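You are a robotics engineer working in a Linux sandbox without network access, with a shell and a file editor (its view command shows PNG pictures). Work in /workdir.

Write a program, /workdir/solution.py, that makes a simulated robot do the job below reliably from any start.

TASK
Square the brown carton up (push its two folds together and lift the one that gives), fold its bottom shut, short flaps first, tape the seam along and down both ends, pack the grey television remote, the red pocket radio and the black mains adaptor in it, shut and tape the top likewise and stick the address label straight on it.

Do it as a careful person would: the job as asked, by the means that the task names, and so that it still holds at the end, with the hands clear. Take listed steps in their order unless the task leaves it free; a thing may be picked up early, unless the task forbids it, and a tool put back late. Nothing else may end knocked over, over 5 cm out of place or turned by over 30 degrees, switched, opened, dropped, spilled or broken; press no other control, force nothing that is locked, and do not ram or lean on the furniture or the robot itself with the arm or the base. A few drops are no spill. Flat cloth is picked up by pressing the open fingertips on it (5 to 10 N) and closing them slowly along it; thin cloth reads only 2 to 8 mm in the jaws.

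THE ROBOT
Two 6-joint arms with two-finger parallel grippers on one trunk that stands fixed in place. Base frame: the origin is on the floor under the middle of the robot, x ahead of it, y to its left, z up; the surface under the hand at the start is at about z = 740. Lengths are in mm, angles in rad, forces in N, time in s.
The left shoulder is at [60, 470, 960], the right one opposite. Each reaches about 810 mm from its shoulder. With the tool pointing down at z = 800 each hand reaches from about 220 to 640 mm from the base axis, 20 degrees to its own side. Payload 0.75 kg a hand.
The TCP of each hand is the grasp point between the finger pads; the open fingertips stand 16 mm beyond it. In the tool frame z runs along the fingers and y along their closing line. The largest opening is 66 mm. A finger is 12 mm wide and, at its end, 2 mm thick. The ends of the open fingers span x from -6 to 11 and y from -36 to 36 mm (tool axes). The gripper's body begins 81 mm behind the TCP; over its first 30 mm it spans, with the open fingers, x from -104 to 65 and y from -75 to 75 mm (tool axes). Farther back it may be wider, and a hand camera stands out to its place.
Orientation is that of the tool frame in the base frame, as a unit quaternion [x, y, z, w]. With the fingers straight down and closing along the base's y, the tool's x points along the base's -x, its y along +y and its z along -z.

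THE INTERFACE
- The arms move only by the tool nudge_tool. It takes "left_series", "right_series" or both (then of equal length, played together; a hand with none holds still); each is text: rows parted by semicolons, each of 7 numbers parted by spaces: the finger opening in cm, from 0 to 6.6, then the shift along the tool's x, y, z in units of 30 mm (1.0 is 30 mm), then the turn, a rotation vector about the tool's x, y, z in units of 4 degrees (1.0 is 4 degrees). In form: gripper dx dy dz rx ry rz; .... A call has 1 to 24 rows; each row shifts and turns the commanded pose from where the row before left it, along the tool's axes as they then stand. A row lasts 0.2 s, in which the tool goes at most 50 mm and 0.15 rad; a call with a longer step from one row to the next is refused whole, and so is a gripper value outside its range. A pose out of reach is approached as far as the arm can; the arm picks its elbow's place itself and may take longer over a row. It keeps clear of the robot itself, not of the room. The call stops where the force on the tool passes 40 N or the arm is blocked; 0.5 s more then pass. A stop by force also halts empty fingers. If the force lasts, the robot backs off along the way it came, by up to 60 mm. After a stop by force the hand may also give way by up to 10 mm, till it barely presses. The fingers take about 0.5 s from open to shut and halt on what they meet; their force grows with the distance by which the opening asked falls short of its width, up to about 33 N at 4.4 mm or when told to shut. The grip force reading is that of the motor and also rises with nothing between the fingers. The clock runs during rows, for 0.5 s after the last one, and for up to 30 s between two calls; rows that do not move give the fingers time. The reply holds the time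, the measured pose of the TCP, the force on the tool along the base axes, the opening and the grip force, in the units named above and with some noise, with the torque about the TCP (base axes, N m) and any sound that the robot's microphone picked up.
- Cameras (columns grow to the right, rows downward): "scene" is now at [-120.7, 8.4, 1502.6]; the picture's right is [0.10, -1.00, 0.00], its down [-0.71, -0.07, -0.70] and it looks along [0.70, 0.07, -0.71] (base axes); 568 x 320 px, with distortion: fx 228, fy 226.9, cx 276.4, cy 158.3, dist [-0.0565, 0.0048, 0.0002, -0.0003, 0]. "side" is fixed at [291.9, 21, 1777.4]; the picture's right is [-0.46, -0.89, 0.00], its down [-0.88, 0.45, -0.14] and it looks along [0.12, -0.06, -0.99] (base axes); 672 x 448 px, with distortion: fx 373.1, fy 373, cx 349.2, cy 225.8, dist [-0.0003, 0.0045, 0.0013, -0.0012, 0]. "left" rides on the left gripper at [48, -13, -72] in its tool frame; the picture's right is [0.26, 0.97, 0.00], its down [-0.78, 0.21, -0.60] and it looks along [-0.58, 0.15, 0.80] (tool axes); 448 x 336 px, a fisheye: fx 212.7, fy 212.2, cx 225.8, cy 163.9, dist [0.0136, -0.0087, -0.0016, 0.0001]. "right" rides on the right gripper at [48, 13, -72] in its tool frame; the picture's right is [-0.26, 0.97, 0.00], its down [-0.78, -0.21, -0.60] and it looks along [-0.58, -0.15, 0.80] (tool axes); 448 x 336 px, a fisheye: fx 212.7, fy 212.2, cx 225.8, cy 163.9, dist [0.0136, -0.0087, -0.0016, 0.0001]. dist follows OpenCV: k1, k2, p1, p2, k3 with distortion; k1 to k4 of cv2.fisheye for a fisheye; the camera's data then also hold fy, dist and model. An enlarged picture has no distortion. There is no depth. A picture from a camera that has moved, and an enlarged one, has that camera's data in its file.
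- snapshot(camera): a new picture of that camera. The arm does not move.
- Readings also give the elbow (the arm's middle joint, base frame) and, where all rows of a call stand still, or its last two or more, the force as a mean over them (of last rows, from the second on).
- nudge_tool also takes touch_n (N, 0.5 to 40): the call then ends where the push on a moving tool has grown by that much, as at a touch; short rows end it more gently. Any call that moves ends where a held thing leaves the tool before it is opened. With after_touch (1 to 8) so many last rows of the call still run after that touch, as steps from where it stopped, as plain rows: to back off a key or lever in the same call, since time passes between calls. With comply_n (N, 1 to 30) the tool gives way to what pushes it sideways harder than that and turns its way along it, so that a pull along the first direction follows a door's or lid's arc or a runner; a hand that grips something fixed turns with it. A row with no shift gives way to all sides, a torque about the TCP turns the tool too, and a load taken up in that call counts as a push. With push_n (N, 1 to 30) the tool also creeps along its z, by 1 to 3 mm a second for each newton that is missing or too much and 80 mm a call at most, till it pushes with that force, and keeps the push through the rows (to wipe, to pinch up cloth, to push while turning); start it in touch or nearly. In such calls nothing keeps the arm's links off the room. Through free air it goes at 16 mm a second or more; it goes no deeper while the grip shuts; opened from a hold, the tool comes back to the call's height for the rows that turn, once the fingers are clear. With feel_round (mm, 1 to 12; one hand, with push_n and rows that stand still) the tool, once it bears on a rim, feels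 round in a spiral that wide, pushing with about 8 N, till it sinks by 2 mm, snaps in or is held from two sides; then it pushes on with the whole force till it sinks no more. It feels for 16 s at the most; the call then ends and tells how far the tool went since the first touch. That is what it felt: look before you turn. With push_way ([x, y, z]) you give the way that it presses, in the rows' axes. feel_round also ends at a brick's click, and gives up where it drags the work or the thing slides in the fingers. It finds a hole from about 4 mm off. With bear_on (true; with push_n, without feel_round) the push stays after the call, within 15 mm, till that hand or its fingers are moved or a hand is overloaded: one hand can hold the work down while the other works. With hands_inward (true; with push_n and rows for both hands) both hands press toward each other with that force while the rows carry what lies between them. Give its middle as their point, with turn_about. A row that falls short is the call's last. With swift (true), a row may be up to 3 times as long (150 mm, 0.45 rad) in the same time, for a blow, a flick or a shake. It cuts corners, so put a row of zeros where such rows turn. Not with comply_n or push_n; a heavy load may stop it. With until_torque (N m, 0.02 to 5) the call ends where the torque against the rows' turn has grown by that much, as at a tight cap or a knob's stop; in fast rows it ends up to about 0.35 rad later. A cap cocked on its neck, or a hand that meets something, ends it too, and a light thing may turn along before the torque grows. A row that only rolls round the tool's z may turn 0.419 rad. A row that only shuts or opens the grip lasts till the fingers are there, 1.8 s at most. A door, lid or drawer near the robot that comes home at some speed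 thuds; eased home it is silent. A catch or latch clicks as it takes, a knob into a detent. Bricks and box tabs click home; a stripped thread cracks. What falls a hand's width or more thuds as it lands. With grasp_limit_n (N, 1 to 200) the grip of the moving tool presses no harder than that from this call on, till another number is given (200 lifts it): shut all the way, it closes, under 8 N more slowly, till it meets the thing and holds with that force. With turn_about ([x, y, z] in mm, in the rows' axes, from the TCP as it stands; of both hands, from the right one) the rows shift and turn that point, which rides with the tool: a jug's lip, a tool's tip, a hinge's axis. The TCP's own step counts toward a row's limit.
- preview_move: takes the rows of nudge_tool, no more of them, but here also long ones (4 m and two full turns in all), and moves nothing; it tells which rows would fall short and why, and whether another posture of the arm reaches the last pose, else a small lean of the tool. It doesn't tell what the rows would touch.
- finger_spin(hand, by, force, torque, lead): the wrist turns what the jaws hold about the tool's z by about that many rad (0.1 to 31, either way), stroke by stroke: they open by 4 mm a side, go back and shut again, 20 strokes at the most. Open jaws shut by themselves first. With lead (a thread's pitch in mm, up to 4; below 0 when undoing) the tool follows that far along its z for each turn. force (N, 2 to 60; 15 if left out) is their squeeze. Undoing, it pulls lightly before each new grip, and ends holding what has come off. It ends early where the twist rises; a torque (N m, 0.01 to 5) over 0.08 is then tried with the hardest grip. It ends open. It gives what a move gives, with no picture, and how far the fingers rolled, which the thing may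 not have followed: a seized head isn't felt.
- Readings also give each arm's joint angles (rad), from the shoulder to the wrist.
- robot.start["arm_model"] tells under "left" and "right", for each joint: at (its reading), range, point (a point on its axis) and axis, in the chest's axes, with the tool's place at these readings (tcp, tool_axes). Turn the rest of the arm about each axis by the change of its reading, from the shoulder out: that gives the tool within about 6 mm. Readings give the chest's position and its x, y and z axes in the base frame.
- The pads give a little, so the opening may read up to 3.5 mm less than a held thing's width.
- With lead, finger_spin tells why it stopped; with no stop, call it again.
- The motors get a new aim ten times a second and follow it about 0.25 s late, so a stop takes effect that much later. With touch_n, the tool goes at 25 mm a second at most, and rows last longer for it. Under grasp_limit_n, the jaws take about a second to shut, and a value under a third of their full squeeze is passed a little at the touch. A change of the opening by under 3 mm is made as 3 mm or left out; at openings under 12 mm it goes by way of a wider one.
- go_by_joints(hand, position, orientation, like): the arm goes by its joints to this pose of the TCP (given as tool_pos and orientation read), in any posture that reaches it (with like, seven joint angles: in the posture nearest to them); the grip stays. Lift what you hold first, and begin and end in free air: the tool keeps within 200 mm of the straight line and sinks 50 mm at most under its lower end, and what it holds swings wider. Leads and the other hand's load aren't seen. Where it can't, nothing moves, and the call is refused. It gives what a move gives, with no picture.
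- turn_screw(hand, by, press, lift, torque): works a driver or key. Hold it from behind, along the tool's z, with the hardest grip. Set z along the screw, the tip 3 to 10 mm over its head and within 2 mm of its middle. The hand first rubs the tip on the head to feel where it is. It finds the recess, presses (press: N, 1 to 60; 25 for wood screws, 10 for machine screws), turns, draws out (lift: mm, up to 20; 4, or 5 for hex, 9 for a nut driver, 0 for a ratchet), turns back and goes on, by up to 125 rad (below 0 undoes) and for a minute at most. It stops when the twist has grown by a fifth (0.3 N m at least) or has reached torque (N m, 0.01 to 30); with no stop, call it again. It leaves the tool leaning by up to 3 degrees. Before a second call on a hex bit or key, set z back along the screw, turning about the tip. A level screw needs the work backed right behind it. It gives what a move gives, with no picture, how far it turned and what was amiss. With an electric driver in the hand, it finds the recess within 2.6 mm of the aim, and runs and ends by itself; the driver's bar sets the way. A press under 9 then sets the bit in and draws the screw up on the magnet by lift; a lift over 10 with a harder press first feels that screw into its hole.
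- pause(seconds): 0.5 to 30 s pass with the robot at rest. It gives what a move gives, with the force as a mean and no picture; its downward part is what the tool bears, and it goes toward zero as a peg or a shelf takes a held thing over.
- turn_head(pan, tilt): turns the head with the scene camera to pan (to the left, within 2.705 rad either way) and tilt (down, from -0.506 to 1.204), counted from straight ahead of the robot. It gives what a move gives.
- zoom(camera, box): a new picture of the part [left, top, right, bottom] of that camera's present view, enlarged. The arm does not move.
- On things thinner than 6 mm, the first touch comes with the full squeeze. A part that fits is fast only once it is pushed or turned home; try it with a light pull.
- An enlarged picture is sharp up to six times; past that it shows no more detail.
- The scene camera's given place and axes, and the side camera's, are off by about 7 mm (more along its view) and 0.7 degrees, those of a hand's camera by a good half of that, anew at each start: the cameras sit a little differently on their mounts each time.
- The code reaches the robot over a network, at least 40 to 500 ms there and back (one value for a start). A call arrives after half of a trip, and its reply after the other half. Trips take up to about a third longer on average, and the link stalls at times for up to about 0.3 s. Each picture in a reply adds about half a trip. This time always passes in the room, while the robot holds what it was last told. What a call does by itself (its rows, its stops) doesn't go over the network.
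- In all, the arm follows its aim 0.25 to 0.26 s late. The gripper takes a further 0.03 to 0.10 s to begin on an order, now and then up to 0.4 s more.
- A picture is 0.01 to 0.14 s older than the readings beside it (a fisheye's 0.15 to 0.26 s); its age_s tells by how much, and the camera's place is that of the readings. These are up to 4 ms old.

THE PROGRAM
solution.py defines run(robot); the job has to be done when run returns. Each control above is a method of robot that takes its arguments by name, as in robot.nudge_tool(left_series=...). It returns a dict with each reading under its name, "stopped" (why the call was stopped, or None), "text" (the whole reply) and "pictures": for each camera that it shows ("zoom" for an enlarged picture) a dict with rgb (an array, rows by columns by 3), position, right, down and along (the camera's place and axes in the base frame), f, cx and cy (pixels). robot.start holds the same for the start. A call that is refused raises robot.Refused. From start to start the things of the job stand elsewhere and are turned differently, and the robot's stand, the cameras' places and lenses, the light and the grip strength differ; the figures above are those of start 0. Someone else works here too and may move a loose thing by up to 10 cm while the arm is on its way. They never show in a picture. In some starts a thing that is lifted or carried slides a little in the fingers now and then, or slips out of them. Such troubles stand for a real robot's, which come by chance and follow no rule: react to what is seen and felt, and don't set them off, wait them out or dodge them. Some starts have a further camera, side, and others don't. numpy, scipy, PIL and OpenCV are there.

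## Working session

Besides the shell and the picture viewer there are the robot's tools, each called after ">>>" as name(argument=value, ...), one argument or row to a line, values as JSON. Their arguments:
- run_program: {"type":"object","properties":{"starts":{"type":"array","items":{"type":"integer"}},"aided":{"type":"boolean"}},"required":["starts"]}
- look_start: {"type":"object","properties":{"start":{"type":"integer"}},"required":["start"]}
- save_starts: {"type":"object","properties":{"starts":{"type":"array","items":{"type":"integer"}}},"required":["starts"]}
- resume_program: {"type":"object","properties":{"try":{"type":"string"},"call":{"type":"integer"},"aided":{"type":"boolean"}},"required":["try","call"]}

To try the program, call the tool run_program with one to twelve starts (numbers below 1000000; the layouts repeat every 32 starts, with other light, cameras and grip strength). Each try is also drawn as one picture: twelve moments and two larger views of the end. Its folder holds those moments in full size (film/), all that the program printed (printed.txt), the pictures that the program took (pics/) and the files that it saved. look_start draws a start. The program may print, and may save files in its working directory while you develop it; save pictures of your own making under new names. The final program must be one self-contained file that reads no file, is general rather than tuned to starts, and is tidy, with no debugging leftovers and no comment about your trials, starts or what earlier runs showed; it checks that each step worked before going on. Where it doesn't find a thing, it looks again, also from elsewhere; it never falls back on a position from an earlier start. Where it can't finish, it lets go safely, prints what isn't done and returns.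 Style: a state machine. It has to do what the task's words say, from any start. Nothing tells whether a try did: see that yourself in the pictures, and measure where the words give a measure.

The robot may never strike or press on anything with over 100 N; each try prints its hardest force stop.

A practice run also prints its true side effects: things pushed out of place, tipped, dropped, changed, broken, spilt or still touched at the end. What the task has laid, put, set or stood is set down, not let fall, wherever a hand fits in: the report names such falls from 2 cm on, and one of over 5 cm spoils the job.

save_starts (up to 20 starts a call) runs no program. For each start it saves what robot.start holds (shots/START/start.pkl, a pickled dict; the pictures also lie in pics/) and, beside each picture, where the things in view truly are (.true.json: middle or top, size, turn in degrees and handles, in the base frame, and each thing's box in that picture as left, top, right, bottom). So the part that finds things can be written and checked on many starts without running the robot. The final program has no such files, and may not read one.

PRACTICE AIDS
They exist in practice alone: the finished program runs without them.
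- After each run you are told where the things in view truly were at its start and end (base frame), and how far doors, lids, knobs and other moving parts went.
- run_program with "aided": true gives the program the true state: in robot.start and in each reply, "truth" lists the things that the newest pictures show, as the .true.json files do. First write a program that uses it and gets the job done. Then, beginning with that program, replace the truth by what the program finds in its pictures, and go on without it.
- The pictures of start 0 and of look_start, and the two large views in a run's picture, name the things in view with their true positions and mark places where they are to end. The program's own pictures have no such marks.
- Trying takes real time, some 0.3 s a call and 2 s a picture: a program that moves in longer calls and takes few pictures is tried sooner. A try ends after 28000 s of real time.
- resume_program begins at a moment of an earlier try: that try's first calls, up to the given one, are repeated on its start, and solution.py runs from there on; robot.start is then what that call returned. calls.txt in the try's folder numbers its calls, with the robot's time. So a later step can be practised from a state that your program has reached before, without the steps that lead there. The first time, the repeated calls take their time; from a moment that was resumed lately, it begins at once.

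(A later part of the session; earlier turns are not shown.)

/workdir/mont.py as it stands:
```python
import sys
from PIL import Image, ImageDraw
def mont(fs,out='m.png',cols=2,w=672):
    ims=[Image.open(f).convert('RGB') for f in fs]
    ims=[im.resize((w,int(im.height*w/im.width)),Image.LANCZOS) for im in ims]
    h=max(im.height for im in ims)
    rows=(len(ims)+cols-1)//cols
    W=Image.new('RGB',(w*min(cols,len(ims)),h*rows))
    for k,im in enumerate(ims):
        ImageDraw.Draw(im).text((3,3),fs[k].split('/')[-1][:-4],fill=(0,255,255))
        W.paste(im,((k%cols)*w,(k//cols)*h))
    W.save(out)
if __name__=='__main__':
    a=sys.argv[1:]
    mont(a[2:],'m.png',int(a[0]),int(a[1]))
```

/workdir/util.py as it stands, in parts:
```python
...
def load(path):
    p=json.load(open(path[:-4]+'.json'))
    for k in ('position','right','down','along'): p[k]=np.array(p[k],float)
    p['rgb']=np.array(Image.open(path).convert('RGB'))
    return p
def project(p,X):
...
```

View /workdir/m.png

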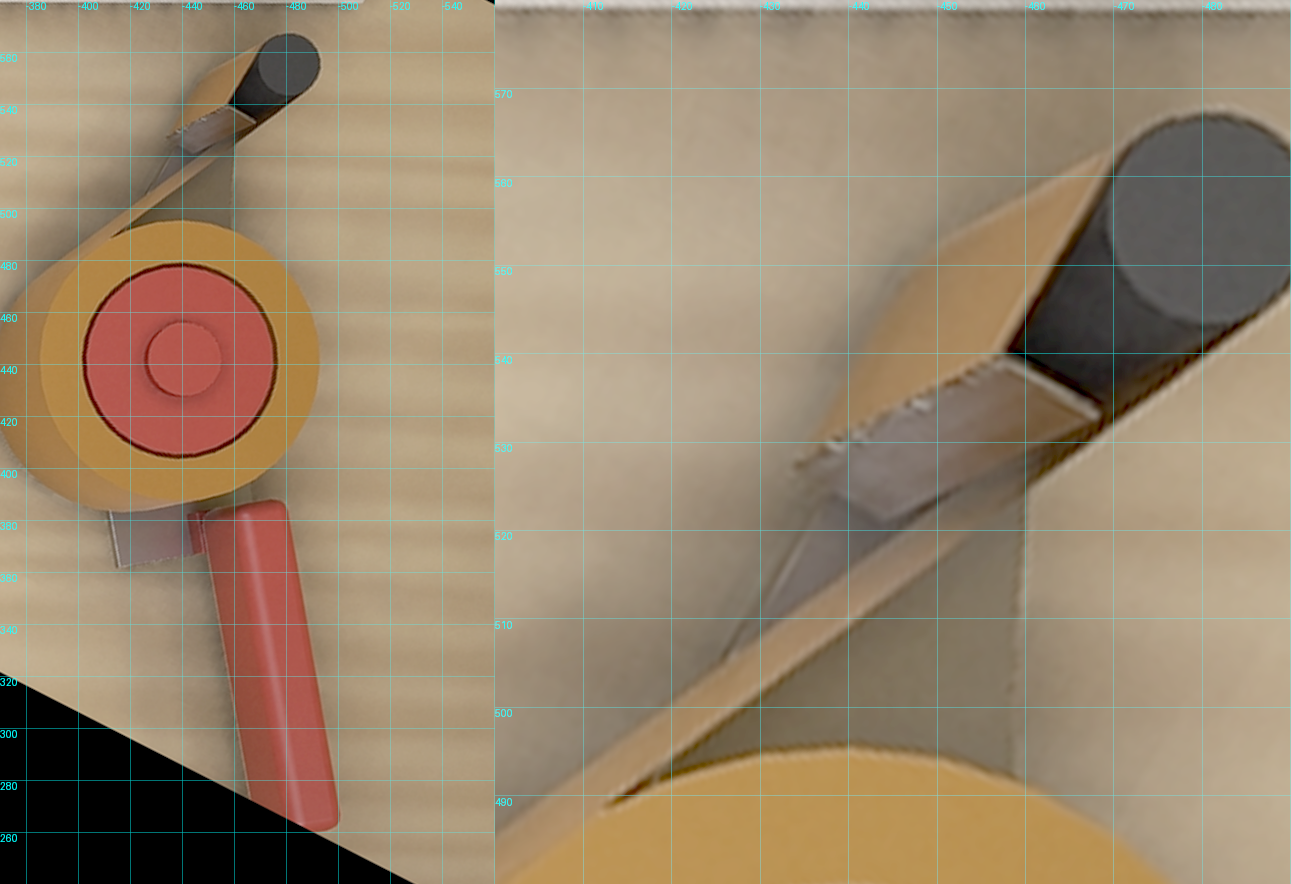

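```bash
cd /workdir; cat > lib.py <<'E'
import numpy as np
from scipy.spatial.transform import Rotation as Rot
from util import *
D=np.pi/180
X,Y,Z=np.eye(3)
def unit(v): v=np.asarray(v,float); return v/np.linalg.norm(v)
def rot(axis,deg): return Rot.from_rotvec(unit(axis)*deg*D).as_matrix()
def frame(z,y):
    z=unit(z); y=np.asarray(y,float); y=unit(y-z*(y@z)); return np.stack([np.cross(y,z),y,z],1)
R0=np.array([[0,0,1.],[0,1,0],[-1,0,0]])
UP,FORE,TOOL,BEND=305.9,300.,200.,0.1974
LIM=np.array([[-3.05,3.05],[-1.81,1.22],[0.035,3.10],[-3.05,3.05],[-1.83,2.19],[-3.05,3.05]])
SH={'left':np.array([60.,470,960]),'right':np.array([60.,-470,960])}
SG={'left':np.array([-1,1,1,-1,1,-1.]),'right':np.ones(6)}
def rx(a): c,s=np.cos(a),np.sin(a); return np.array([[1,0,0],[0,c,-s],[0,s,c]])
def ry(a): c,s=np.cos(a),np.sin(a); return np.array([[c,0,s],[0,1,0],[-s,0,c]])
def rz(a): c,s=np.cos(a),np.sin(a); return np.array([[c,-s,0],[s,c,0],[0,0,1]])
def links(h,q):
    q=q*SG[h]; A=rz(q[0]); e=SH[h]+A@ry(q[1]+BEND)@Z*UP
    B=A@ry(q[1]+q[2]-np.pi/2); w=e+B@X*FORE
    R=B@rx(q[3])@ry(q[4])@rx(q[5])@R0
    return e,w,w+R[:,2]*TOOL,R
def fk(h,q): return links(h,q)[2:]
def ik_all(h,p,R):
    w=p-R[:,2]*TOOL-SH[h]; r=np.hypot(w[0],w[1]); d=np.linalg.norm(w)
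    if d>UP+FORE-1 or d<40: return []
    q0=np.arctan2(w[1],w[0])
    a=np.arctan2(r,w[2])-np.arccos((UP**2+d*d-FORE**2)/(2*UP*d))
    q1=a-BEND; q2=np.pi-np.arccos((UP**2+FORE**2-d*d)/(2*UP*FORE))+BEND
    M=(rz(q0)@ry(q1+q2-np.pi/2)).T@R@R0.T
    out=[]
    for s in (1,-1):
        q4=s*np.arccos(np.clip(M[0,0],-1,1))
        q3=np.arctan2(s*M[1,0],-s*M[2,0]); q5=np.arctan2(s*M[0,1],s*M[0,2])
        q=np.array([q0,q1,q2,q3,q4,q5])*SG[h]
        if np.all(q>LIM[:,0]) and np.all(q<LIM[:,1]): out.append(q)
    return out
def ik(h,p,R,seed=None):
    s=ik_all(h,np.asarray(p,float),R)
    if not s: return None
    if seed is None: return min(s,key=lambda q:abs(q[3]))
    return min(s,key=lambda q:np.abs(q-seed).sum())
def f1(v): return '['+' '.join('%.1f'%x for x in v)+']'
def f2(v): return '['+' '.join('%.2f'%x for x in v)+']'
def f0(v): return '['+' '.join('%.0f'%x for x in v)+']'
class Bot:
    def __init__(s,robot):
        s.robot=robot; s.r=robot.start; s.out=open('log.txt','w'); s.n=0
        if 'left_tool_pos' not in s.r: s.r=robot.pause(seconds=0.5)
        s.cmd={h:s.pose(h) for h in SH}
        s.grip={h:(66. if s.r[h+'_width']>64 else 0. if s.r[h+'_grip_force']>5 else s.r[h+'_width']) for h in SH}
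        s.truth={}; s.take(s.r)
    def log(s,*a): print(*a,file=s.out,flush=True)
    def take(s,r):
        if 'left_tool_pos' in r: s.r=r
        for t in r.get('truth') or []: s.truth[t['name'].replace('brown carton ','')]=dict(t,t=s.r['time_s'])
        return r
    def call(s,name,**k):
        s.n+=1; return s.take(getattr(s.robot,name)(**k))
    def pose(s,h): return np.array(s.r[h+'_tool_pos'],float),Rot.from_quat(s.r[h+'_orientation']).as_matrix()
    def q(s,h): return np.delete(np.array(s.r[h+'_joint angles']),2)
    def force(s,h): return np.array(s.r.get(h+'_mean force',s.r[h+'_ft_force']),float)
    def rep(s,tag='',hands=SH):
        t='#%d %s t=%.0f'%(s.n,tag,s.r['time_s'])
        for h in hands:
            p,R=s.pose(h); c,C=s.cmd[h]
            t+=' | %s p%s e%s r%s F%s w%.1f/%.0f'%(h[0].upper(),f0(p),f0(p-c),f0(Rot.from_matrix(R@C.T).as_rotvec()/D),f0(s.force(h)),s.r[h+'_width'],s.r[h+'_grip_force'])
        if s.r['stopped']: t+=' STOP '+str(s.r['stopped'])
        for k in s.r:
            if 'sound' in k or 'heard' in k: t+=' SOUND '+str(s.r[k])
        s.log(t)
    def carton(s,tag=''):
        T=s.truth; t='   '+tag
        if 'brown carton' in T: c=T['brown carton']; t+=' C%s yaw %s tilt %s'%(f0(c['centre']),c['yaw'],c['tilt'])
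        if 'inside' in T: t+=' in%s'%f0(T['inside']['top'])
        for n in sorted(T):
            if 'now' in T[n] and T[n]['t']==s.r['time_s']: t+=' %s=%.0f'%(''.join(w[0] for w in n.split()),T[n]['now'])
        s.log(t)
    def rows(s,paths,grips=None,**opt):
        """paths: hand -> list of (p,R), one per row."""
        n=max(len(v) for v in paths.values()); r=None
        for a in range(0,n,24):
            b=min(n,a+24); args={}; end={}
            for h,path in paths.items():
                p,R=s.cmd[h]; rows=[]
                for i in range(a,b):
                    p1,R1=path[min(i,len(path)-1)]
                    if grips and h in grips: s.grip[h]=grips[h] if np.isscalar(grips[h]) else grips[h][min(i,len(grips[h])-1)]
                    d=R.T@(p1-p)/30; w=Rot.from_matrix(R.T@R1).as_rotvec()/D/4
                    rows.append('%.2f '%(s.grip[h]/10)+' '.join('%.5f'%v for v in (*d,*w))); p,R=p1,R1
                args[h+'_series']=';'.join(rows); end[h]=(np.array(p,float),R)
            r=s.call('nudge_tool',**args,**opt)
            s.cmd.update(end)
            if r['stopped']:
                for h in paths: s.cmd[h]=s.pose(h)
                break
        return r
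    def line(s,start,goals,v=150,w=35):
        p,R=start; out=[]
        for p1,R1 in goals:
            p1=p if p1 is None else np.asarray(p1,float); R1=R if R1 is None else R1
            rv=Rot.from_matrix(R.T@R1).as_rotvec()
            n=max(1,int(np.ceil(max(np.linalg.norm(p1-p)/(v*.2),np.linalg.norm(rv)/(w*D*.2))-1e-6)))
            out+=[(p+(p1-p)*k/n,R@Rot.from_rotvec(rv*k/n).as_matrix()) for k in range(1,n+1)]
            p,R=p1,R1
        return out
    def go(s,h,p=None,R=None,g=None,v=150,w=35,**opt):
        return s.rows({h:s.line(s.cmd[h],[(p,R)],v,w)},None if g is None else {h:g},**opt)
    def by(s,h,d,**k): return s.go(h,s.cmd[h][0]+np.asarray(d,float),**k)
    def both(s,left=None,right=None,g=None,v=150,w=35,**opt):
        return s.rows({h:s.line(s.cmd[h],gl,v,w) for h,gl in (('left',left),('right',right)) if gl},g,**opt)
    def jpath(s,h,p,R,seed=None,v=200,w=38):
        q0=ik(h,*s.cmd[h],s.q(h)); q0=s.q(h) if q0 is None else q0
        q1=ik(h,p,R,seed)
        if q1 is None: raise RuntimeError('unreachable %s %s'%(h,p))
        n=max(2,int(np.abs(q1-q0).max()/0.14))
        while True:
            P=[s.cmd[h]]+[fk(h,q0+(q1-q0)*k/n) for k in range(1,n+1)]
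            if all(np.linalg.norm(a[0]-b[0])<v*.2 and Rot.from_matrix(a[1].T@b[1]).magnitude()<w*D*.2 for a,b in zip(P,P[1:])): return P[1:]
            n+=1
    def jgo(s,h,p,R,g=None,seed=None,v=200,w=38):
        return s.rows({h:s.jpath(h,np.asarray(p,float),R,seed,v,w)},None if g is None else {h:g})
    def hand(s,h,g,n=3,**opt): return s.rows({h:[s.cmd[h]]*n},{h:g},**opt)
    def snap(s,cam='scene'): return s.call('snapshot',camera=cam)['pictures'][cam]
    def zoomat(s,cam,P,size):
        p=s.cams[cam]; uv=project(p,P)[0]; hw=size/2*p['f']/((np.asarray(P)-p['position'])@p['along'])
        H,W=p['rgb'].shape[:2]; hh=hw*H/W
        u=np.clip(uv[0],hw,W-hw); v=np.clip(uv[1],hh,H-hh)
        return s.call('zoom',camera=cam,box=[max(0,int(u-hw)),max(0,int(v-hh)),min(W,int(u+hw)),min(H,int(v+hh))])['pictures']['zoom']
    def look(s,pan=-0.2,tilt=0.9):
        s.call('turn_head',pan=pan,tilt=tilt); s.cams={'scene':s.snap('scene')}
        try: s.cams['side']=s.snap('side')
        except s.robot.Refused: pass
E
python3 -c "
from lib import *
import pickle
for i in (0,5):
  s=pickle.load(open(f'shots/{i}/start.pkl','rb'))
  for h in SH:
    q=np.delete(np.array(s[h+'_joint angles']),2); p,R=fk(h,q)
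    R1=Rot.from_quat(s[h+'_orientation']).as_matrix()
    print(p-s[h+'_tool_pos'], Rot.from_matrix(R.T@R1).magnitude(), ik(h,p,R)-q)
for i in range(32):
  s=pickle.load(open(f'shots/{i}/start.pkl','rb')); p=s['pictures']['side']; c=s['pictures']['scene']
  print(i,p['position'],f2(p['along']),p['f'],'|',c['position'],c['f'])
"
cat > solution.py <<'E'
import sys; sys.path.insert(0,'/workdir')
from lib import *
def run(robot):
    b=Bot(robot); b.look()
    c=b.truth['inside']; yaw=c['yaw']+90
    ex=rot(Z,yaw)@X; ey=rot(Z,yaw)@Y
    C=np.array(c['top'],float)+40*ex; C[2]=740
    LF=C+110*ey; RF=C-260*ey
    b.log(LF,RF)
    RL=frame(-Z*np.cos(25*D)-ey*np.sin(25*D),ex); RR=frame(-Z*np.cos(35*D)+ey*np.sin(35*D),ex)
    RL=frame(RL[:,2],-ex) ; RR=frame(RR[:,2],ex)
    for h,p,R in (('left',LF+15*ey,RL),('right',RF-20*ey,RR)):
        b.log(h,ik_all(h,p-16*R[:,2],R),ik_all(h,p-16*R[:,2],R@rz(np.pi)))
    b.rows({'left':b.jpath('left',LF+15*ey+60*Z-16*RL[:,2],RL),'right':b.jpath('right',RF-20*ey+60*Z-16*RR[:,2],RR)},{'left':40,'right':40}); b.rep('above')
    for h in SH:
        b.by(h,-35*Z); b.rep('near',[h])
        b.by(h,-45*Z,v=15,touch_n=6); b.rep('touch',[h]); b.log(b.r['text'] if h=='left' else '')
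        b.by(h,2*Z); b.rep('up',[h])
    b.zoomat('side',LF,250); b.zoomat('side',RF,250)
    b.by('left',-20*ey,v=30); b.rep('lin'); b.carton()
    for k in range(4):
        b.by('right',10*ey,v=30); b.rep('rin'); b.carton()
    b.zoomat('side',LF,250); b.zoomat('side',RF,250);b.snap('side'); b.carton()
E
```

```text
[ 0.39282776 -0.59366937 -0.48862771] 0.0010942525790430414 [ 0.00000000e+00  2.77555756e-16  2.22044605e-16 -4.79868091e-18
 -4.44089210e-16  1.11022302e-16]
[ 0.25901941  0.28040558 -0.35366841] 0.0010535806482062688 [-1.11022302e-16  2.22044605e-16 -2.22044605e-16 -8.67361738e-19
  0.00000000e+00 -1.11022302e-16]
[-0.01850118  0.01243422 -0.49623695] 0.0022800504186684363 [ 0.00000000e+00  1.66533454e-16  0.00000000e+00 -1.68291469e-17
 -2.22044605e-16  0.00000000e+00]
[ 0.28550373  0.13966547 -0.39612419] 0.0030856521477979 [ 5.55111512e-17 -5.55111512e-17  0.00000000e+00  7.53615477e-18
  0.00000000e+00  5.55111512e-17]
0 [ 291.9   21.  1777.4] [0.12 -0.06 -0.99] 373.1 | [-120.7    8.4 1502.6] 228.0
1 [-120.8  442.7 1107.3] [0.64 -0.70 -0.30] 603.0 | [-116.7   -6.8 1509.6] 244.7
2 [-117.3  539.1 1184. ] [0.58 -0.70 -0.42] 616.7 | [-137.8  -28.9 1487. ] 231.4
3 [-181.3  460.4 1177.3] [0.69 -0.62 -0.37] 616.7 | [-124.4   22.9 1500.9] 235.3
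4 [  145.6 -1005.8  1097.6] [0.43 0.87 -0.24] 616.7 | [-124.6  -35.6 1508.1] 264.4
5 [ -71.7  487.3 1066.8] [0.58 -0.78 -0.24] 616.7 | [-120.3   -1.7 1502.7] 253.8
6 [ -11.3 -936.4 1233.2] [0.61 0.70 -0.37] 616.7 | [-126.1  -30.9 1502.4] 249.6
7 [-126.1  568.4 1166.4] [0.58 -0.75 -0.32] 616.7 | [-119.2  -17.6 1507.5] 238.0
8 [ -43.1 -871.9 1236.1] [0.54 0.75 -0.38] 560.1 | [-136.8   14.  1483.4] 259.2
9 [ -49.3   52.5 2053.2] [0.33 -0.10 -0.94] 616.7 | [-126.3  -16.7 1496.1] 284.9
10 [ -30.6 -970.7 1153.8] [0.62 0.73 -0.29] 616.7 | [-117.4    5.6 1508. ] 250.0
11 [ 154.8  -51.8 1753.4] [0.26 -0.09 -0.96] 524.4 | [-129.  -14. 1492.] 256.7
12 [-237.9  375.3 1191.5] [0.77 -0.52 -0.37] 616.7 | [-133.4   21.8 1489. ] 269.5
13 [ -82.6  491.2 1192.8] [0.53 -0.75 -0.40] 608.6 | [-116.8    3.3 1509.1] 228.0
14 [-280.   437.1 1105.5] [0.79 -0.54 -0.27] 616.7 | [-121.9   -7.7 1500.5] 266.4
15 [  11.2 -947.3 1059. ] [0.54 0.82 -0.20] 616.7 | [-137.6  -32.6 1488.8] 265.5
16 [ 101.5 -345.6 1761.7] [0.39 0.22 -0.89] 514.2 | [-129.7  -21.9 1493.3] 293.9
17 [  34.3 -129.5 2098.2] [0.28 -0.03 -0.96] 616.7 | [-117.9   -2.9 1506.8] 233.1
18 [   4.8  -45.2 2081.9] [0.28 -0.04 -0.96] 616.7 | [-140.   -16.3 1480.9] 249.1
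19 [ 145.   131.  1713.9] [0.30 -0.18 -0.94] 419.9 | [-136.5   20.4 1485.2] 291.1
20 [-121.   510.1 1230.1] [0.57 -0.68 -0.47] 616.7 | [-135.2   16.7 1485.5] 287.8
21 [ -78.7 -981.3 1242.9] [0.56 0.74 -0.39] 550.5 | [-135.9   -2.2 1482.9] 240.1
22 [ -15.6 -901.7 1252.8] [0.52 0.76 -0.40] 566.2 | [-132.5   -2.6 1486.4] 259.2
23 [ -67.6  385.6 1233.5] [0.55 -0.69 -0.47] 616.7 | [-146.2  -40.8 1484.9] 277.2
24 [ 227.8 -155.1 1773.6] [0.24 -0.01 -0.97] 555.0 | [-1.2720e+02 -9.0000e-01  1.4926e+03] 253.8
25 [ -47.3  525.2 1129. ] [0.52 -0.79 -0.33] 616.7 | [-121.2   22.9 1506.2] 260.8
26 [  109.7 -1019.2  1143.4] [0.40 0.87 -0.28] 608.6 | [-126.7  -28.9 1500.5] 296.6
27 [-107.5  520.6 1184.9] [0.58 -0.72 -0.39] 579.0 | [-136.7  -15.8 1483.8] 236.1
28 [ 1.9140e+02 -7.0000e-01  1.7471e+03] [0.28 -0.08 -0.96] 420.1 | [-124.8   -9.5 1496.5] 289.9
29 [-180.   392.2 1214.8] [0.70 -0.57 -0.43] 616.7 | [-132.8  -29.1 1492.5] 247.5
30 [ -92.4  452.6 1247.6] [0.58 -0.66 -0.48] 616.7 | [-135.8  -33.9 1491.4] 262.2
31 [ 308.3  612.8 1255.3] [0.06 -0.87 -0.49] 583.8 | [-134.5  -19.8 1487. ] 234.4
```

```bash
cd /workdir; sed -i 's/RL=frame(RL\[:,2\],-ex) ; RR=frame(RR\[:,2\],ex)/RL=frame(RL[:,2],ex) ; RR=frame(RR[:,2],-ex)/' solution.py
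cat > last.sh <<'E'
#!/bin/bash
# usage: last.sh [cols width [pattern]]
d=$(ls -d /workdir/runs/* | sort -V | tail -1); echo $d; cat $d/log.txt; tail -5 $d/printed.txt
fs=$(ls $d/pics/*.png | grep -v '/000_' | grep -E "${3:-.}" | tail -${4:-12})
python3 /workdir/mont.py ${1:-3} ${2:-448} $fs
E
chmod +x last.sh
```

```text
(no output)
```

>>> run_program(
  starts=[13],
  aided=true,
)

```text
start 13: the program ran to its end; ended at 21 s after 20 calls; force stops 0; side effects: parcel back is still touched; picture: runs/005_start13/film.png
truly, at the start (base frame, mm): brown carton middle [383.0, -131.0, 742.0], turned -88.0 degrees; grey television remote middle [367.0, 111.0, 750.0], turned -88.0 degrees; brown carton inside top [343.0, -132.0, 818.0], turned -88.0 degrees; red pocket radio middle [323.0, 44.0, 754.0], turned 89.0 degrees; black mains adaptor middle [545.0, 80.0, 755.0], turned -90.0 degrees; address label middle [629.0, -100.0, 815.0], turned -90.0 degrees; brown carton back wall middle [388.0, -280.0, 751.0], turned to 178.0 degrees (shut 90.0, open 0.0); brown carton back bottom flap middle [304.0, -283.0, 751.0], turned to 0.0 degrees (shut 90.0, open 0.0); brown carton front bottom flap middle [299.0, -133.0, 742.0], turned to 0.0 degrees (shut 90.0, open 0.0); brown carton left wall middle [381.0, -96.0, 748.0], turned to 2.0 degrees (shut 90.0, open 0.0); brown carton back top flap middle [471.0, -278.0, 751.0], turned to 0.0 degrees (shut 90.0, open 0.0); brown carton right bottom flap middle [309.0, -318.0, 744.0], turned to -0.0 degrees (shut 90.0, open 0.0); brown carton left bottom flap middle [302.0, -98.0, 748.0], turned to 0.0 degrees (shut 90.0, open 0.0); brown carton front top flap middle [466.0, -128.0, 742.0],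 turned to 0.0 degrees (shut 90.0, open 0.0); brown carton left top flap middle [461.0, -93.0, 748.0], turned to 0.0 degrees (shut 90.0, open 0.0); label feeder middle [655.0, -100.0, 777.0], turned -90.0 degrees
truly, at the end (base frame, mm): brown carton middle [380.0, -115.0, 743.0], turned -88.0 degrees; grey television remote middle [367.0, 111.0, 750.0], turned -88.0 degrees; brown carton inside top [341.0, -117.0, 819.0], turned -88.0 degrees; red pocket radio middle [323.0, 44.0, 754.0], turned 89.0 degrees; black mains adaptor middle [545.0, 80.0, 755.0], turned -90.0 degrees; address label middle [629.0, -100.0, 815.0], turned -90.0 degrees; brown carton left wall middle [379.0, -80.0, 750.0], turned to 2.0 degrees (shut 90.0, open 0.0); brown carton right wall middle [387.0, -300.0, 744.0], turned to 2.0 degrees (shut 90.0, open 0.0); brown carton left bottom flap middle [299.0, -83.0, 750.0], turned to 0.0 degrees (shut 90.0, open 0.0); brown carton left top flap middle [459.0, -77.0, 750.0], turned to 0.0 degrees (shut 90.0, open 0.0); brown carton back wall middle [386.0, -265.0, 751.0], turned to 178.0 degrees (shut 90.0, open 0.0); brown carton right bottom flap middle [307.0, -303.0, 744.0], turned to -0.0 degrees (shut 90.0, open 0.0); brown carton right top flap middle [467.0, -297.0, 744.0], turned to -0.0 degrees (shut 90.0, open 0.0); brown carton front bottom flap middle [297.0, -118.0, 743.0], turned to 0.0 degrees (shut 90.0, open 0.0); brown carton front top flap middle [464.0, -112.0, 743.0], turned to 0.0 degrees (shut 90.0, open 0.0); brown carton back bottom flap middle [302.0, -268.0, 751.0], turned to 0.0 degrees (shut 90.0, open 0.0)
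truly, parts that move: brown carton back wall turns from 90 (shut) to 0 (open) degrees: 178 at the start, 178 to 178 on the way, 178 at the end; brown carton back bottom flap turns from 90 (shut) to 0 (open) degrees: 0 at the start, 0 to 0 on the way, 0 at the end; brown carton front bottom flap turns from 90 (shut) to 0 (open) degrees: 0 at the start, 0 to 0 on the way, 0 at the end; brown carton left wall turns from 90 (shut) to 0 (open) degrees: 2 at the start, 2 to 2 on the way, 2 at the end; brown carton back top flap turns from 90 (shut) to 0 (open) degrees: 0 at the start, 0 to 0 on the way, 0 at the end; brown carton right bottom flap turns from 90 (shut) to 0 (open) degrees: -0 at the start, -0 to -0 on the way, -0 at the end; brown carton left bottom flap turns from 90 (shut) to 0 (open) degrees: 0 at the start, 0 to 0 on the way, 0 at the end; brown carton front top flap turns from 90 (shut) to 0 (open) degrees: 0 at the start, 0 to 0 on the way, 0 at the end
```

```bash
cd /workdir; ./last.sh 3 448 | grep -v -E "^(right_|chest|head)"
```

```text
/workdir/runs/005_start13
[379.13668844 -20.67102916 740.        ] [ 392.04950222 -390.44563516  740.        ]
left [array([ 0.8837016 ,  0.82244198,  1.41021772,  0.46716897,  0.60594644,
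       -0.99844756]), array([ 0.8837016 ,  0.82244198,  1.41021772, -2.67442369, -0.60594644,
        2.14314509])] [array([0.8837016 , 0.82244198, 1.41021772, 0.46716897, 0.60594644,
       2.14314509]), array([ 0.8837016 ,  0.82244198,  1.41021772, -2.67442369, -0.60594644,
       -0.99844756])]
right [array([-0.18835444,  0.54883363,  2.12423355,  0.85828628,  0.83182427,
       -2.5033799 ]), array([-0.18835444,  0.54883363,  2.12423355, -2.28330637, -0.83182427,
        0.63821276])] [array([-0.18835444,  0.54883363,  2.12423355,  0.85828628,  0.83182427,
        0.63821276]), array([-0.18835444,  0.54883363,  2.12423355, -2.28330637, -0.83182427,
       -2.5033799 ])]
#4 above t=7 | L p[378 -1 822] e[-0 -2 8] r[-0 -1 -0] F[1 -2 5] w40.0/0 | R p[396 -418 819] e[3 2 6] r[0 -1 0] F[4 -0 5] w40.0/0
#5 near t=8 | L p[379 -0 788] e[0 -1 8] r[-0 -1 -0] F[2 -4 5] w40.0/0
#6 touch t=9 | L p[378 1 780] e[0 0 0] r[0 0 0] F[2 -3 -2] w40.0/0 STOP stopped in row 3 (left hand): the force on the tool changed by as much as was asked; the commanded pose now lies on the row's line, as far along as the tool got
time_s: 9.1
left_tool_pos: [377.5, 1.1, 780.3]
left_orientation: [0.68, 0.7, -0.149, 0.158]
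left_ft_force: [1.5, -3.0, -1.9]
left_wrist_torque: [-0.11, -0.29, 0.13]
left_width: 40.0
left_grip_force: 0.0
left_joint angles: [0.887, 0.768, 0.0, 1.419, 0.436, 0.642, -0.967]
left_elbow: [218.9, 275.0, 1133.9]
left joints allow a turn about the tool's z of: [2.094, -4.014]
stopped in row 3 (left hand): the force on the tool changed by as much as was asked; the commanded pose now lies on the row's line, as far along as the tool got
#7 up t=10 | L p[375 4 780] e[-2 3 -3] r[1 1 -0] F[-7 8 -2] w40.0/0
#8 near t=11 | R p[398 -418 787] e[5 1 9] r[0 -1 0] F[-1 -0 5] w40.0/0
#9 touch t=13 | R p[395 -418 771] e[0 0 0] r[0 0 0] F[1 -0 -6] w40.0/0 STOP stopped in row 6 (right hand): the force on the tool changed by as much as was asked; the commanded pose now lies on the row's line, as far along as the tool got

#10 up t=14 | R p[393 -418 771] e[-1 0 -2] r[0 1 -0] F[0 -0 -7] w40.0/0
#13 lin t=16 | L p[378 -16 786] e[-1 3 4] r[0 1 -0] F[-12 15 4] w40.0/0 | R p[394 -418 771] e[-1 0 -2] r[0 0 0] F[0 -1 -7] w40.0/0
    C[383 -131 742] yaw -88.0 tilt 0 in[343 -132 818] bbf=0 btf=0 bw=178 fbf=0 ftf=0 lbf=0 ltf=0 lw=2 rbf=-0
#14 rin t=17 | L p[378 -16 786] e[-1 3 4] r[0 1 -0] F[-12 15 4] w40.0/0 | R p[395 -408 772] e[1 0 -1] r[0 0 0] F[12 -4 -7] w40.0/0
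    C[383 -131 742] yaw -88.0 tilt 0 in[343 -132 818] bbf=0 btf=0 bw=178 fbf=0 ftf=0 lbf=0 ltf=0 lw=2 rbf=-0
#15 rin t=18 | L p[378 -16 786] e[-1 3 4] r[0 1 -0] F[-10 14 3] w40.0/0 | R p[396 -399 771] e[2 -1 -2] r[-0 0 0] F[12 -3 -7] w40.0/0
    C[382 -129 742] yaw -88.0 tilt 0 in[343 -131 819] bbf=0 btf=0 bw=178 fbf=0 ftf=0 lbf=0 ltf=0 lw=2 rbf=-0
#16 rin t=19 | L p[378 -16 786] e[-0 3 4] r[0 1 -0] F[-9 12 3] w40.0/0 | R p[395 -388 771] e[1 -0 -2] r[0 0 0] F[12 -2 -8] w40.0/0
    C[380 -119 742] yaw -88.0 tilt 0 in[341 -122 819] bbf=0 btf=0 bw=178 fbf=0 ftf=0 lbf=0 ltf=0 lw=2 rbf=-0
#17 rin t=20 | L p[378 -16 786] e[-0 2 4] r[0 1 -0] F[-9 12 4] w40.0/0 | R p[394 -379 771] e[1 -2 -2] r[-0 0 0] F[13 -2 -8] w40.0/0
    C[380 -115 743] yaw -88.0 tilt 1 in[341 -117 820] bbf=0 btf=0 bw=178 fbf=0 ftf=0 lbf=0 ltf=0 lw=2 rbf=-0
    C[380 -115 743] yaw -88.0 tilt 1 in[341 -117 819] bbf=0 btf=0 bw=178 fbf=0 ftf=0 lbf=0 ltf=0 lw=2 rbf=-0
```

View /workdir/m.png

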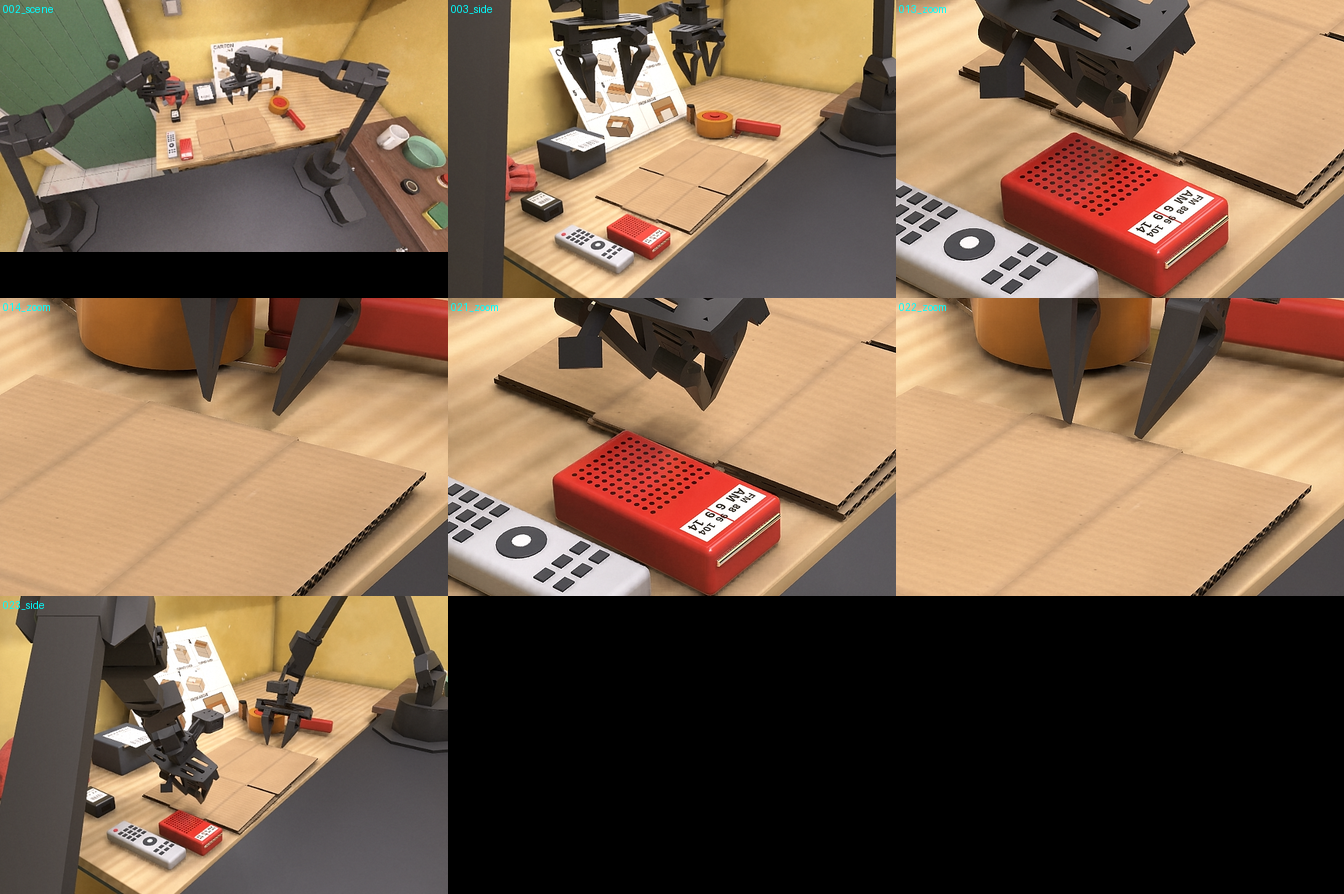

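```bash
cd /workdir; cat >> lib.py <<'E'
    def press(s,hands,n=4,force=3,way=-Z,**opt):
        h=hands[0]; k={}
        if way is not None: k['push_way']=[float(v) for v in s.cmd[h][1].T@way]
        r=s.rows({h:[s.cmd[h]]*n for h in hands},push_n=force,**k,**opt)
        for h in hands: s.cmd[h]=(s.pose(h)[0],s.cmd[h][1])
        return r
    def extra(s):
        s.log('     '+' / '.join(l for l in s.r['text'].split('\n') if not l.startswith(('left','right','chest','head','time_s'))))
E
cat > solution.py <<'E'
import sys; sys.path.insert(0,'/workdir')
from lib import *
def run(robot):
    b=Bot(robot); b.look()
    c=b.truth['inside']; yaw=c['yaw']+90
    ex=rot(Z,yaw)@X; ey=rot(Z,yaw)@Y
    C=np.array(c['top'],float)+40*ex; C[2]=740
    LF=C+110*ey; RF=C-260*ey
    RL=frame(-Z*np.cos(25*D)-ey*np.sin(25*D),ex); RR=frame(-Z*np.cos(35*D)+ey*np.sin(35*D),-ex)
    b.rows({'left':b.jpath('left',LF+18*ey+60*Z-16*RL[:,2],RL),'right':b.jpath('right',RF-20*ey+60*Z-16*RR[:,2],RR)},{'left':40,'right':40}); b.rep('above')
    for h in SH:
        b.by(h,-35*Z); b.rep('near',[h])
        b.press([h],10); b.rep('touch',[h]); b.extra()
        b.hand(h,40); b.rep('still',[h])
    b.zoomat('side',LF,250); b.zoomat('side',RF,250)
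    b.by('left',-10*ey,v=30); b.rep('lin'); b.carton()
    for k in range(4):
        b.by('right',10*ey,v=30); b.rep('rin'); b.carton()
    b.zoomat('side',LF,250); b.zoomat('side',RF,250);b.snap('side'); b.carton()
    p0=b.cmd['right'][0]
    for a in (5,10,20,30,45,60,75,90):
        b.go('right',p0+150*(1-np.cos(a*D))*ey+150*np.sin(a*D)*Z,v=60); b.rep('arc%d'%a); b.snap('side'); b.carton()
E
```

```text
(no output)
```

>>> run_program(
  starts=[13],
  aided=true,
)

```text
start 13: the program ran to its end; ended at 36 s after 36 calls; force stops 0; side effects: parcel left is still touched; picture: runs/006_start13/film.png
truly, at the start (base frame, mm): brown carton middle [383.0, -131.0, 742.0], turned -88.0 degrees; grey television remote middle [367.0, 111.0, 750.0], turned -88.0 degrees; brown carton inside top [343.0, -132.0, 818.0], turned -88.0 degrees; red pocket radio middle [323.0, 44.0, 754.0], turned 89.0 degrees; black mains adaptor middle [545.0, 80.0, 755.0], turned -90.0 degrees; address label middle [629.0, -100.0, 815.0], turned -90.0 degrees; brown carton back wall middle [388.0, -280.0, 751.0], turned to 178.0 degrees (shut 90.0, open 0.0); brown carton back bottom flap middle [304.0, -283.0, 751.0], turned to 0.0 degrees (shut 90.0, open 0.0); brown carton front bottom flap middle [299.0, -133.0, 742.0], turned to 0.0 degrees (shut 90.0, open 0.0); brown carton left wall middle [381.0, -96.0, 748.0], turned to 2.0 degrees (shut 90.0, open 0.0); brown carton back top flap middle [471.0, -278.0, 751.0], turned to 0.0 degrees (shut 90.0, open 0.0); brown carton right bottom flap middle [309.0, -318.0, 744.0], turned to -0.0 degrees (shut 90.0, open 0.0); brown carton left bottom flap middle [302.0, -98.0, 748.0], turned to 0.0 degrees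 (shut 90.0, open 0.0); brown carton front top flap middle [466.0, -128.0, 742.0], turned to 0.0 degrees (shut 90.0, open 0.0); brown carton left top flap middle [461.0, -93.0, 748.0], turned to 0.0 degrees (shut 90.0, open 0.0); label feeder middle [655.0, -100.0, 777.0], turned -90.0 degrees
truly, at the end (base frame, mm): brown carton middle [384.0, -131.0, 742.0], turned -86.0 degrees; grey television remote middle [367.0, 111.0, 750.0], turned -88.0 degrees; brown carton inside top [344.0, -133.0, 818.0], turned -86.0 degrees; red pocket radio middle [323.0, 45.0, 754.0], turned 89.0 degrees; black mains adaptor middle [545.0, 80.0, 755.0], turned -90.0 degrees; address label middle [629.0, -100.0, 815.0], turned -90.0 degrees; brown carton left wall middle [381.0, -96.0, 748.0], turned to 2.0 degrees (shut 90.0, open 0.0); brown carton left bottom flap middle [301.0, -101.0, 748.0], turned to 0.0 degrees (shut 90.0, open 0.0); brown carton left top flap middle [461.0, -90.0, 748.0], turned to 0.0 degrees (shut 90.0, open 0.0); brown carton front bottom flap middle [300.0, -136.0, 742.0], turned to 0.0 degrees (shut 90.0, open 0.0); brown carton front top flap middle [467.0, -125.0, 742.0], turned to 0.1 degrees (shut 90.0, open 0.0); brown carton back wall middle [394.0, -280.0, 751.0], turned to 178.0 degrees (shut 90.0, open 0.0); brown carton back bottom flap middle [311.0, -286.0, 751.0], turned to 0.0 degrees (shut 90.0, open 0.0); brown carton back top flap middle [478.0, -274.0, 751.0], turned to 0.0 degrees (shut 90.0, open 0.0); brown carton right bottom flap middle [317.0, -321.0, 744.0], turned to -0.0 degrees (shut 90.0, open 0.0); label feeder middle [655.0, -100.0, 777.0], turned -90.0 degrees
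truly, parts that move: brown carton back wall turns from 90 (shut) to 0 (open) degrees: 178 at the start, 178 to 178 on the way, 178 at the end; brown carton back bottom flap turns from 90 (shut) to 0 (open) degrees: 0 at the start, 0 to 0 on the way, 0 at the end; brown carton front bottom flap turns from 90 (shut) to 0 (open) degrees: 0 at the start, 0 to 0 on the way, 0 at the end; brown carton left wall turns from 90 (shut) to 0 (open) degrees: 2 at the start, 2 to 2 on the way, 2 at the end; brown carton back top flap turns from 90 (shut) to 0 (open) degrees: 0 at the start, 0 to 0 on the way, 0 at the end; brown carton right bottom flap turns from 90 (shut) to 0 (open) degrees: -0 at the start, -0 to -0 on the way, -0 at the end; brown carton left bottom flap turns from 90 (shut) to 0 (open) degrees: 0 at the start, 0 to 0 on the way, 0 at the end; brown carton front top flap turns from 90 (shut) to 0 (open) degrees: 0 at the start, 0 to 0.1 on the way, 0.1 at the end
```

```bash
cd /workdir; ./last.sh 4 336 'zoom|side'
```

```text
/workdir/runs/006_start13
#4 above t=7 | L p[378 3 821] e[-0 -1 7] r[-0 -1 -0] F[2 -3 5] w40.0/0 | R p[396 -417 819] e[3 2 5] r[0 -1 0] F[4 -1 5] w40.0/0
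#5 near t=8 | L p[379 3 787] e[1 -1 7] r[-0 -1 -0] F[1 -2 5] w40.0/0
#6 touch t=10 | L p[379 1 764] e[0 0 0] r[-1 -0 0] F[-1 1 7] w40.0/0
     
#7 still t=12 | L p[379 1 764] e[0 0 -0] r[-1 -0 0] F[-2 2 9] w39.9/0
#8 near t=13 | R p[393 -417 782] e[-0 2 4] r[1 0 0] F[-8 1 6] w40.0/0
#9 touch t=16 | R p[392 -417 769] e[0 0 0] r[1 0 0] F[-9 1 6] w40.0/0
     
#10 still t=17 | R p[393 -417 769] e[0 0 -0] r[1 0 0] F[-8 0 6] w40.0/0
#13 lin t=18 | L p[381 -3 761] e[1 6 -4] r[-0 -0 -0] F[-14 18 10] w40.3/1 | R p[393 -417 769] e[1 -0 -0] r[1 0 0] F[-8 1 6] w40.0/0
    C[383 -131 742] yaw -88.0 tilt 0 in[343 -132 818] bbf=0 btf=0 bw=178 fbf=0 ftf=0 lbf=0 ltf=0 lw=2 rbf=-0
#14 rin t=20 | L p[381 -3 761] e[2 5 -4] r[-0 -0 -0] F[-13 19 10] w40.3/1 | R p[396 -408 768] e[4 -1 -1] r[0 -0 0] F[6 -2 1] w40.0/0
    C[383 -131 742] yaw -88.0 tilt 0 in[343 -132 818] bbf=0 btf=0 bw=178 fbf=0 ftf=0 lbf=0 ltf=0 lw=2 rbf=-0
#15 rin t=20 | L p[381 -3 761] e[2 5 -4] r[-0 -0 -0] F[-12 17 10] w40.1/0 | R p[396 -400 768] e[4 -3 -1] r[0 -0 0] F[8 -4 2] w39.9/0
    C[382 -128 742] yaw -88.0 tilt 0 in[342 -130 819] bbf=0 btf=0 bw=178 fbf=0 ftf=0 lbf=0 ltf=0 lw=2 rbf=-0
#16 rin t=22 | L p[381 -3 760] e[2 6 -4] r[-0 -0 0] F[-11 18 12] w39.5/0 | R p[398 -399 768] e[7 -12 -1] r[0 -1 -1] F[4 -17 8] w39.0/0
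    C[382 -128 742] yaw -87.0 tilt 0 in[343 -130 819] bbf=0 btf=0 bw=178 fbf=0 ftf=0 lbf=0 ltf=0 lw=2 rbf=-0
#17 rin t=23 | L p[385 -0 760] e[5 8 -4] r[-0 -0 1] F[-9 19 12] w39.5/0 | R p[402 -396 768] e[11 -19 -1] r[-0 -1 -2] F[8 -25 8] w39.3/0
    C[386 -125 742] yaw -87.0 tilt 0 in[346 -127 819] bbf=0 btf=0 bw=178 fbf=0 ftf=0 lbf=0 ltf=0 lw=2 rbf=-0
    C[386 -125 742] yaw -87.0 tilt 0 in[346 -127 819] bbf=0 btf=0 bw=178 fbf=0 ftf=0 lbf=0 ltf=0 lw=2 rbf=-0
#21 arc5 t=24 | L p[380 -4 760] e[1 5 -4] r[-0 -0 0] F[-10 13 9] w40.0/0 | R p[393 -377 773] e[2 -1 -9] r[0 1 0] F[11 -2 -8] w40.0/0
    C[384 -128 742] yaw -86.0 tilt 0 in[344 -131 818] bbf=0 btf=0 bw=178 fbf=0 ftf=0 lbf=0 ltf=0 lw=2 rbf=-0
#23 arc10 t=26 | L p[380 -4 760] e[1 4 -4] r[-0 -0 -0] F[-8 11 8] w40.0/0 | R p[393 -376 787] e[2 -2 -8] r[0 1 -0] F[12 -2 -10] w40.0/0
    C[384 -129 742] yaw -86.0 tilt 0 in[344 -132 818] bbf=0 btf=0 bw=178 fbf=0 ftf=0 lbf=0 ltf=0 lw=2 rbf=-0
#25 arc20 t=28 | L p[380 -5 761] e[1 4 -4] r[-0 -0 0] F[-7 10 8] w40.0/0 | R p[392 -370 813] e[2 -2 -8] r[0 1 -0] F[11 -1 -8] w40.0/0
    C[384 -129 742] yaw -86.0 tilt 0 in[344 -132 818] bbf=0 btf=0 bw=178 fbf=0 ftf=0 lbf=0 ltf=0 lw=2 rbf=-0
#27 arc30 t=29 | L p[380 -5 761] e[1 3 -4] r[-0 -0 0] F[-6 9 8] w40.0/0 | R p[390 -359 836] e[-0 -2 -8] r[0 1 -0] F[7 0 -8] w40.0/0
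    C[384 -130 742] yaw -86.0 tilt 0 in[344 -132 818] bbf=0 btf=0 bw=178 fbf=0 ftf=0 lbf=0 ltf=0 lw=2 rbf=-0
#29 arc45 t=31 | L p[380 -6 761] e[1 3 -4] r[-1 -0 0] F[-6 7 8] w40.0/0 | R p[386 -337 864] e[-4 -4 -12] r[0 2 -0] F[-3 -0 -10] w40.0/0
    C[384 -130 742] yaw -86.0 tilt 0 in[344 -133 818] bbf=0 btf=0 bw=178 fbf=0 ftf=0 lbf=0 ltf=0 lw=2 rbf=-0
#31 arc60 t=32 | L p[380 -6 761] e[1 3 -4] r[-1 -0 0] F[-5 7 7] w39.9/0 | R p[387 -306 887] e[-1 -4 -12] r[0 2 -0] F[-2 -0 -10] w40.0/0
    C[384 -130 742] yaw -86.0 tilt 0 in[344 -133 818] bbf=0 btf=0 bw=178 fbf=0 ftf=0 lbf=0 ltf=0 lw=2 rbf=-0
#33 arc75 t=34 | L p[380 -6 760] e[1 2 -4] r[-1 -1 0] F[-4 6 7] w39.9/0 | R p[385 -270 903] e[-3 -4 -11] r[-0 2 0] F[-1 -1 -8] w40.0/0
    C[384 -130 742] yaw -86.0 tilt 0 in[344 -133 818] bbf=0 btf=0 bw=178 fbf=0 ftf=0 lbf=0 ltf=0 lw=2 rbf=-0
#35 arc90 t=36 | L p[380 -7 760] e[1 2 -4] r[-1 -1 0] F[-4 5 7] w39.9/0 | R p[384 -232 915] e[-2 -5 -4] r[0 1 0] F[-9 -5 -2] w40.0/0
    C[384 -131 742] yaw -86.0 tilt 0 in[344 -133 818] bbf=0 btf=0 bw=178 fbf=0 ftf=0 lbf=0 ltf=0 lw=2 rbf=-0
```

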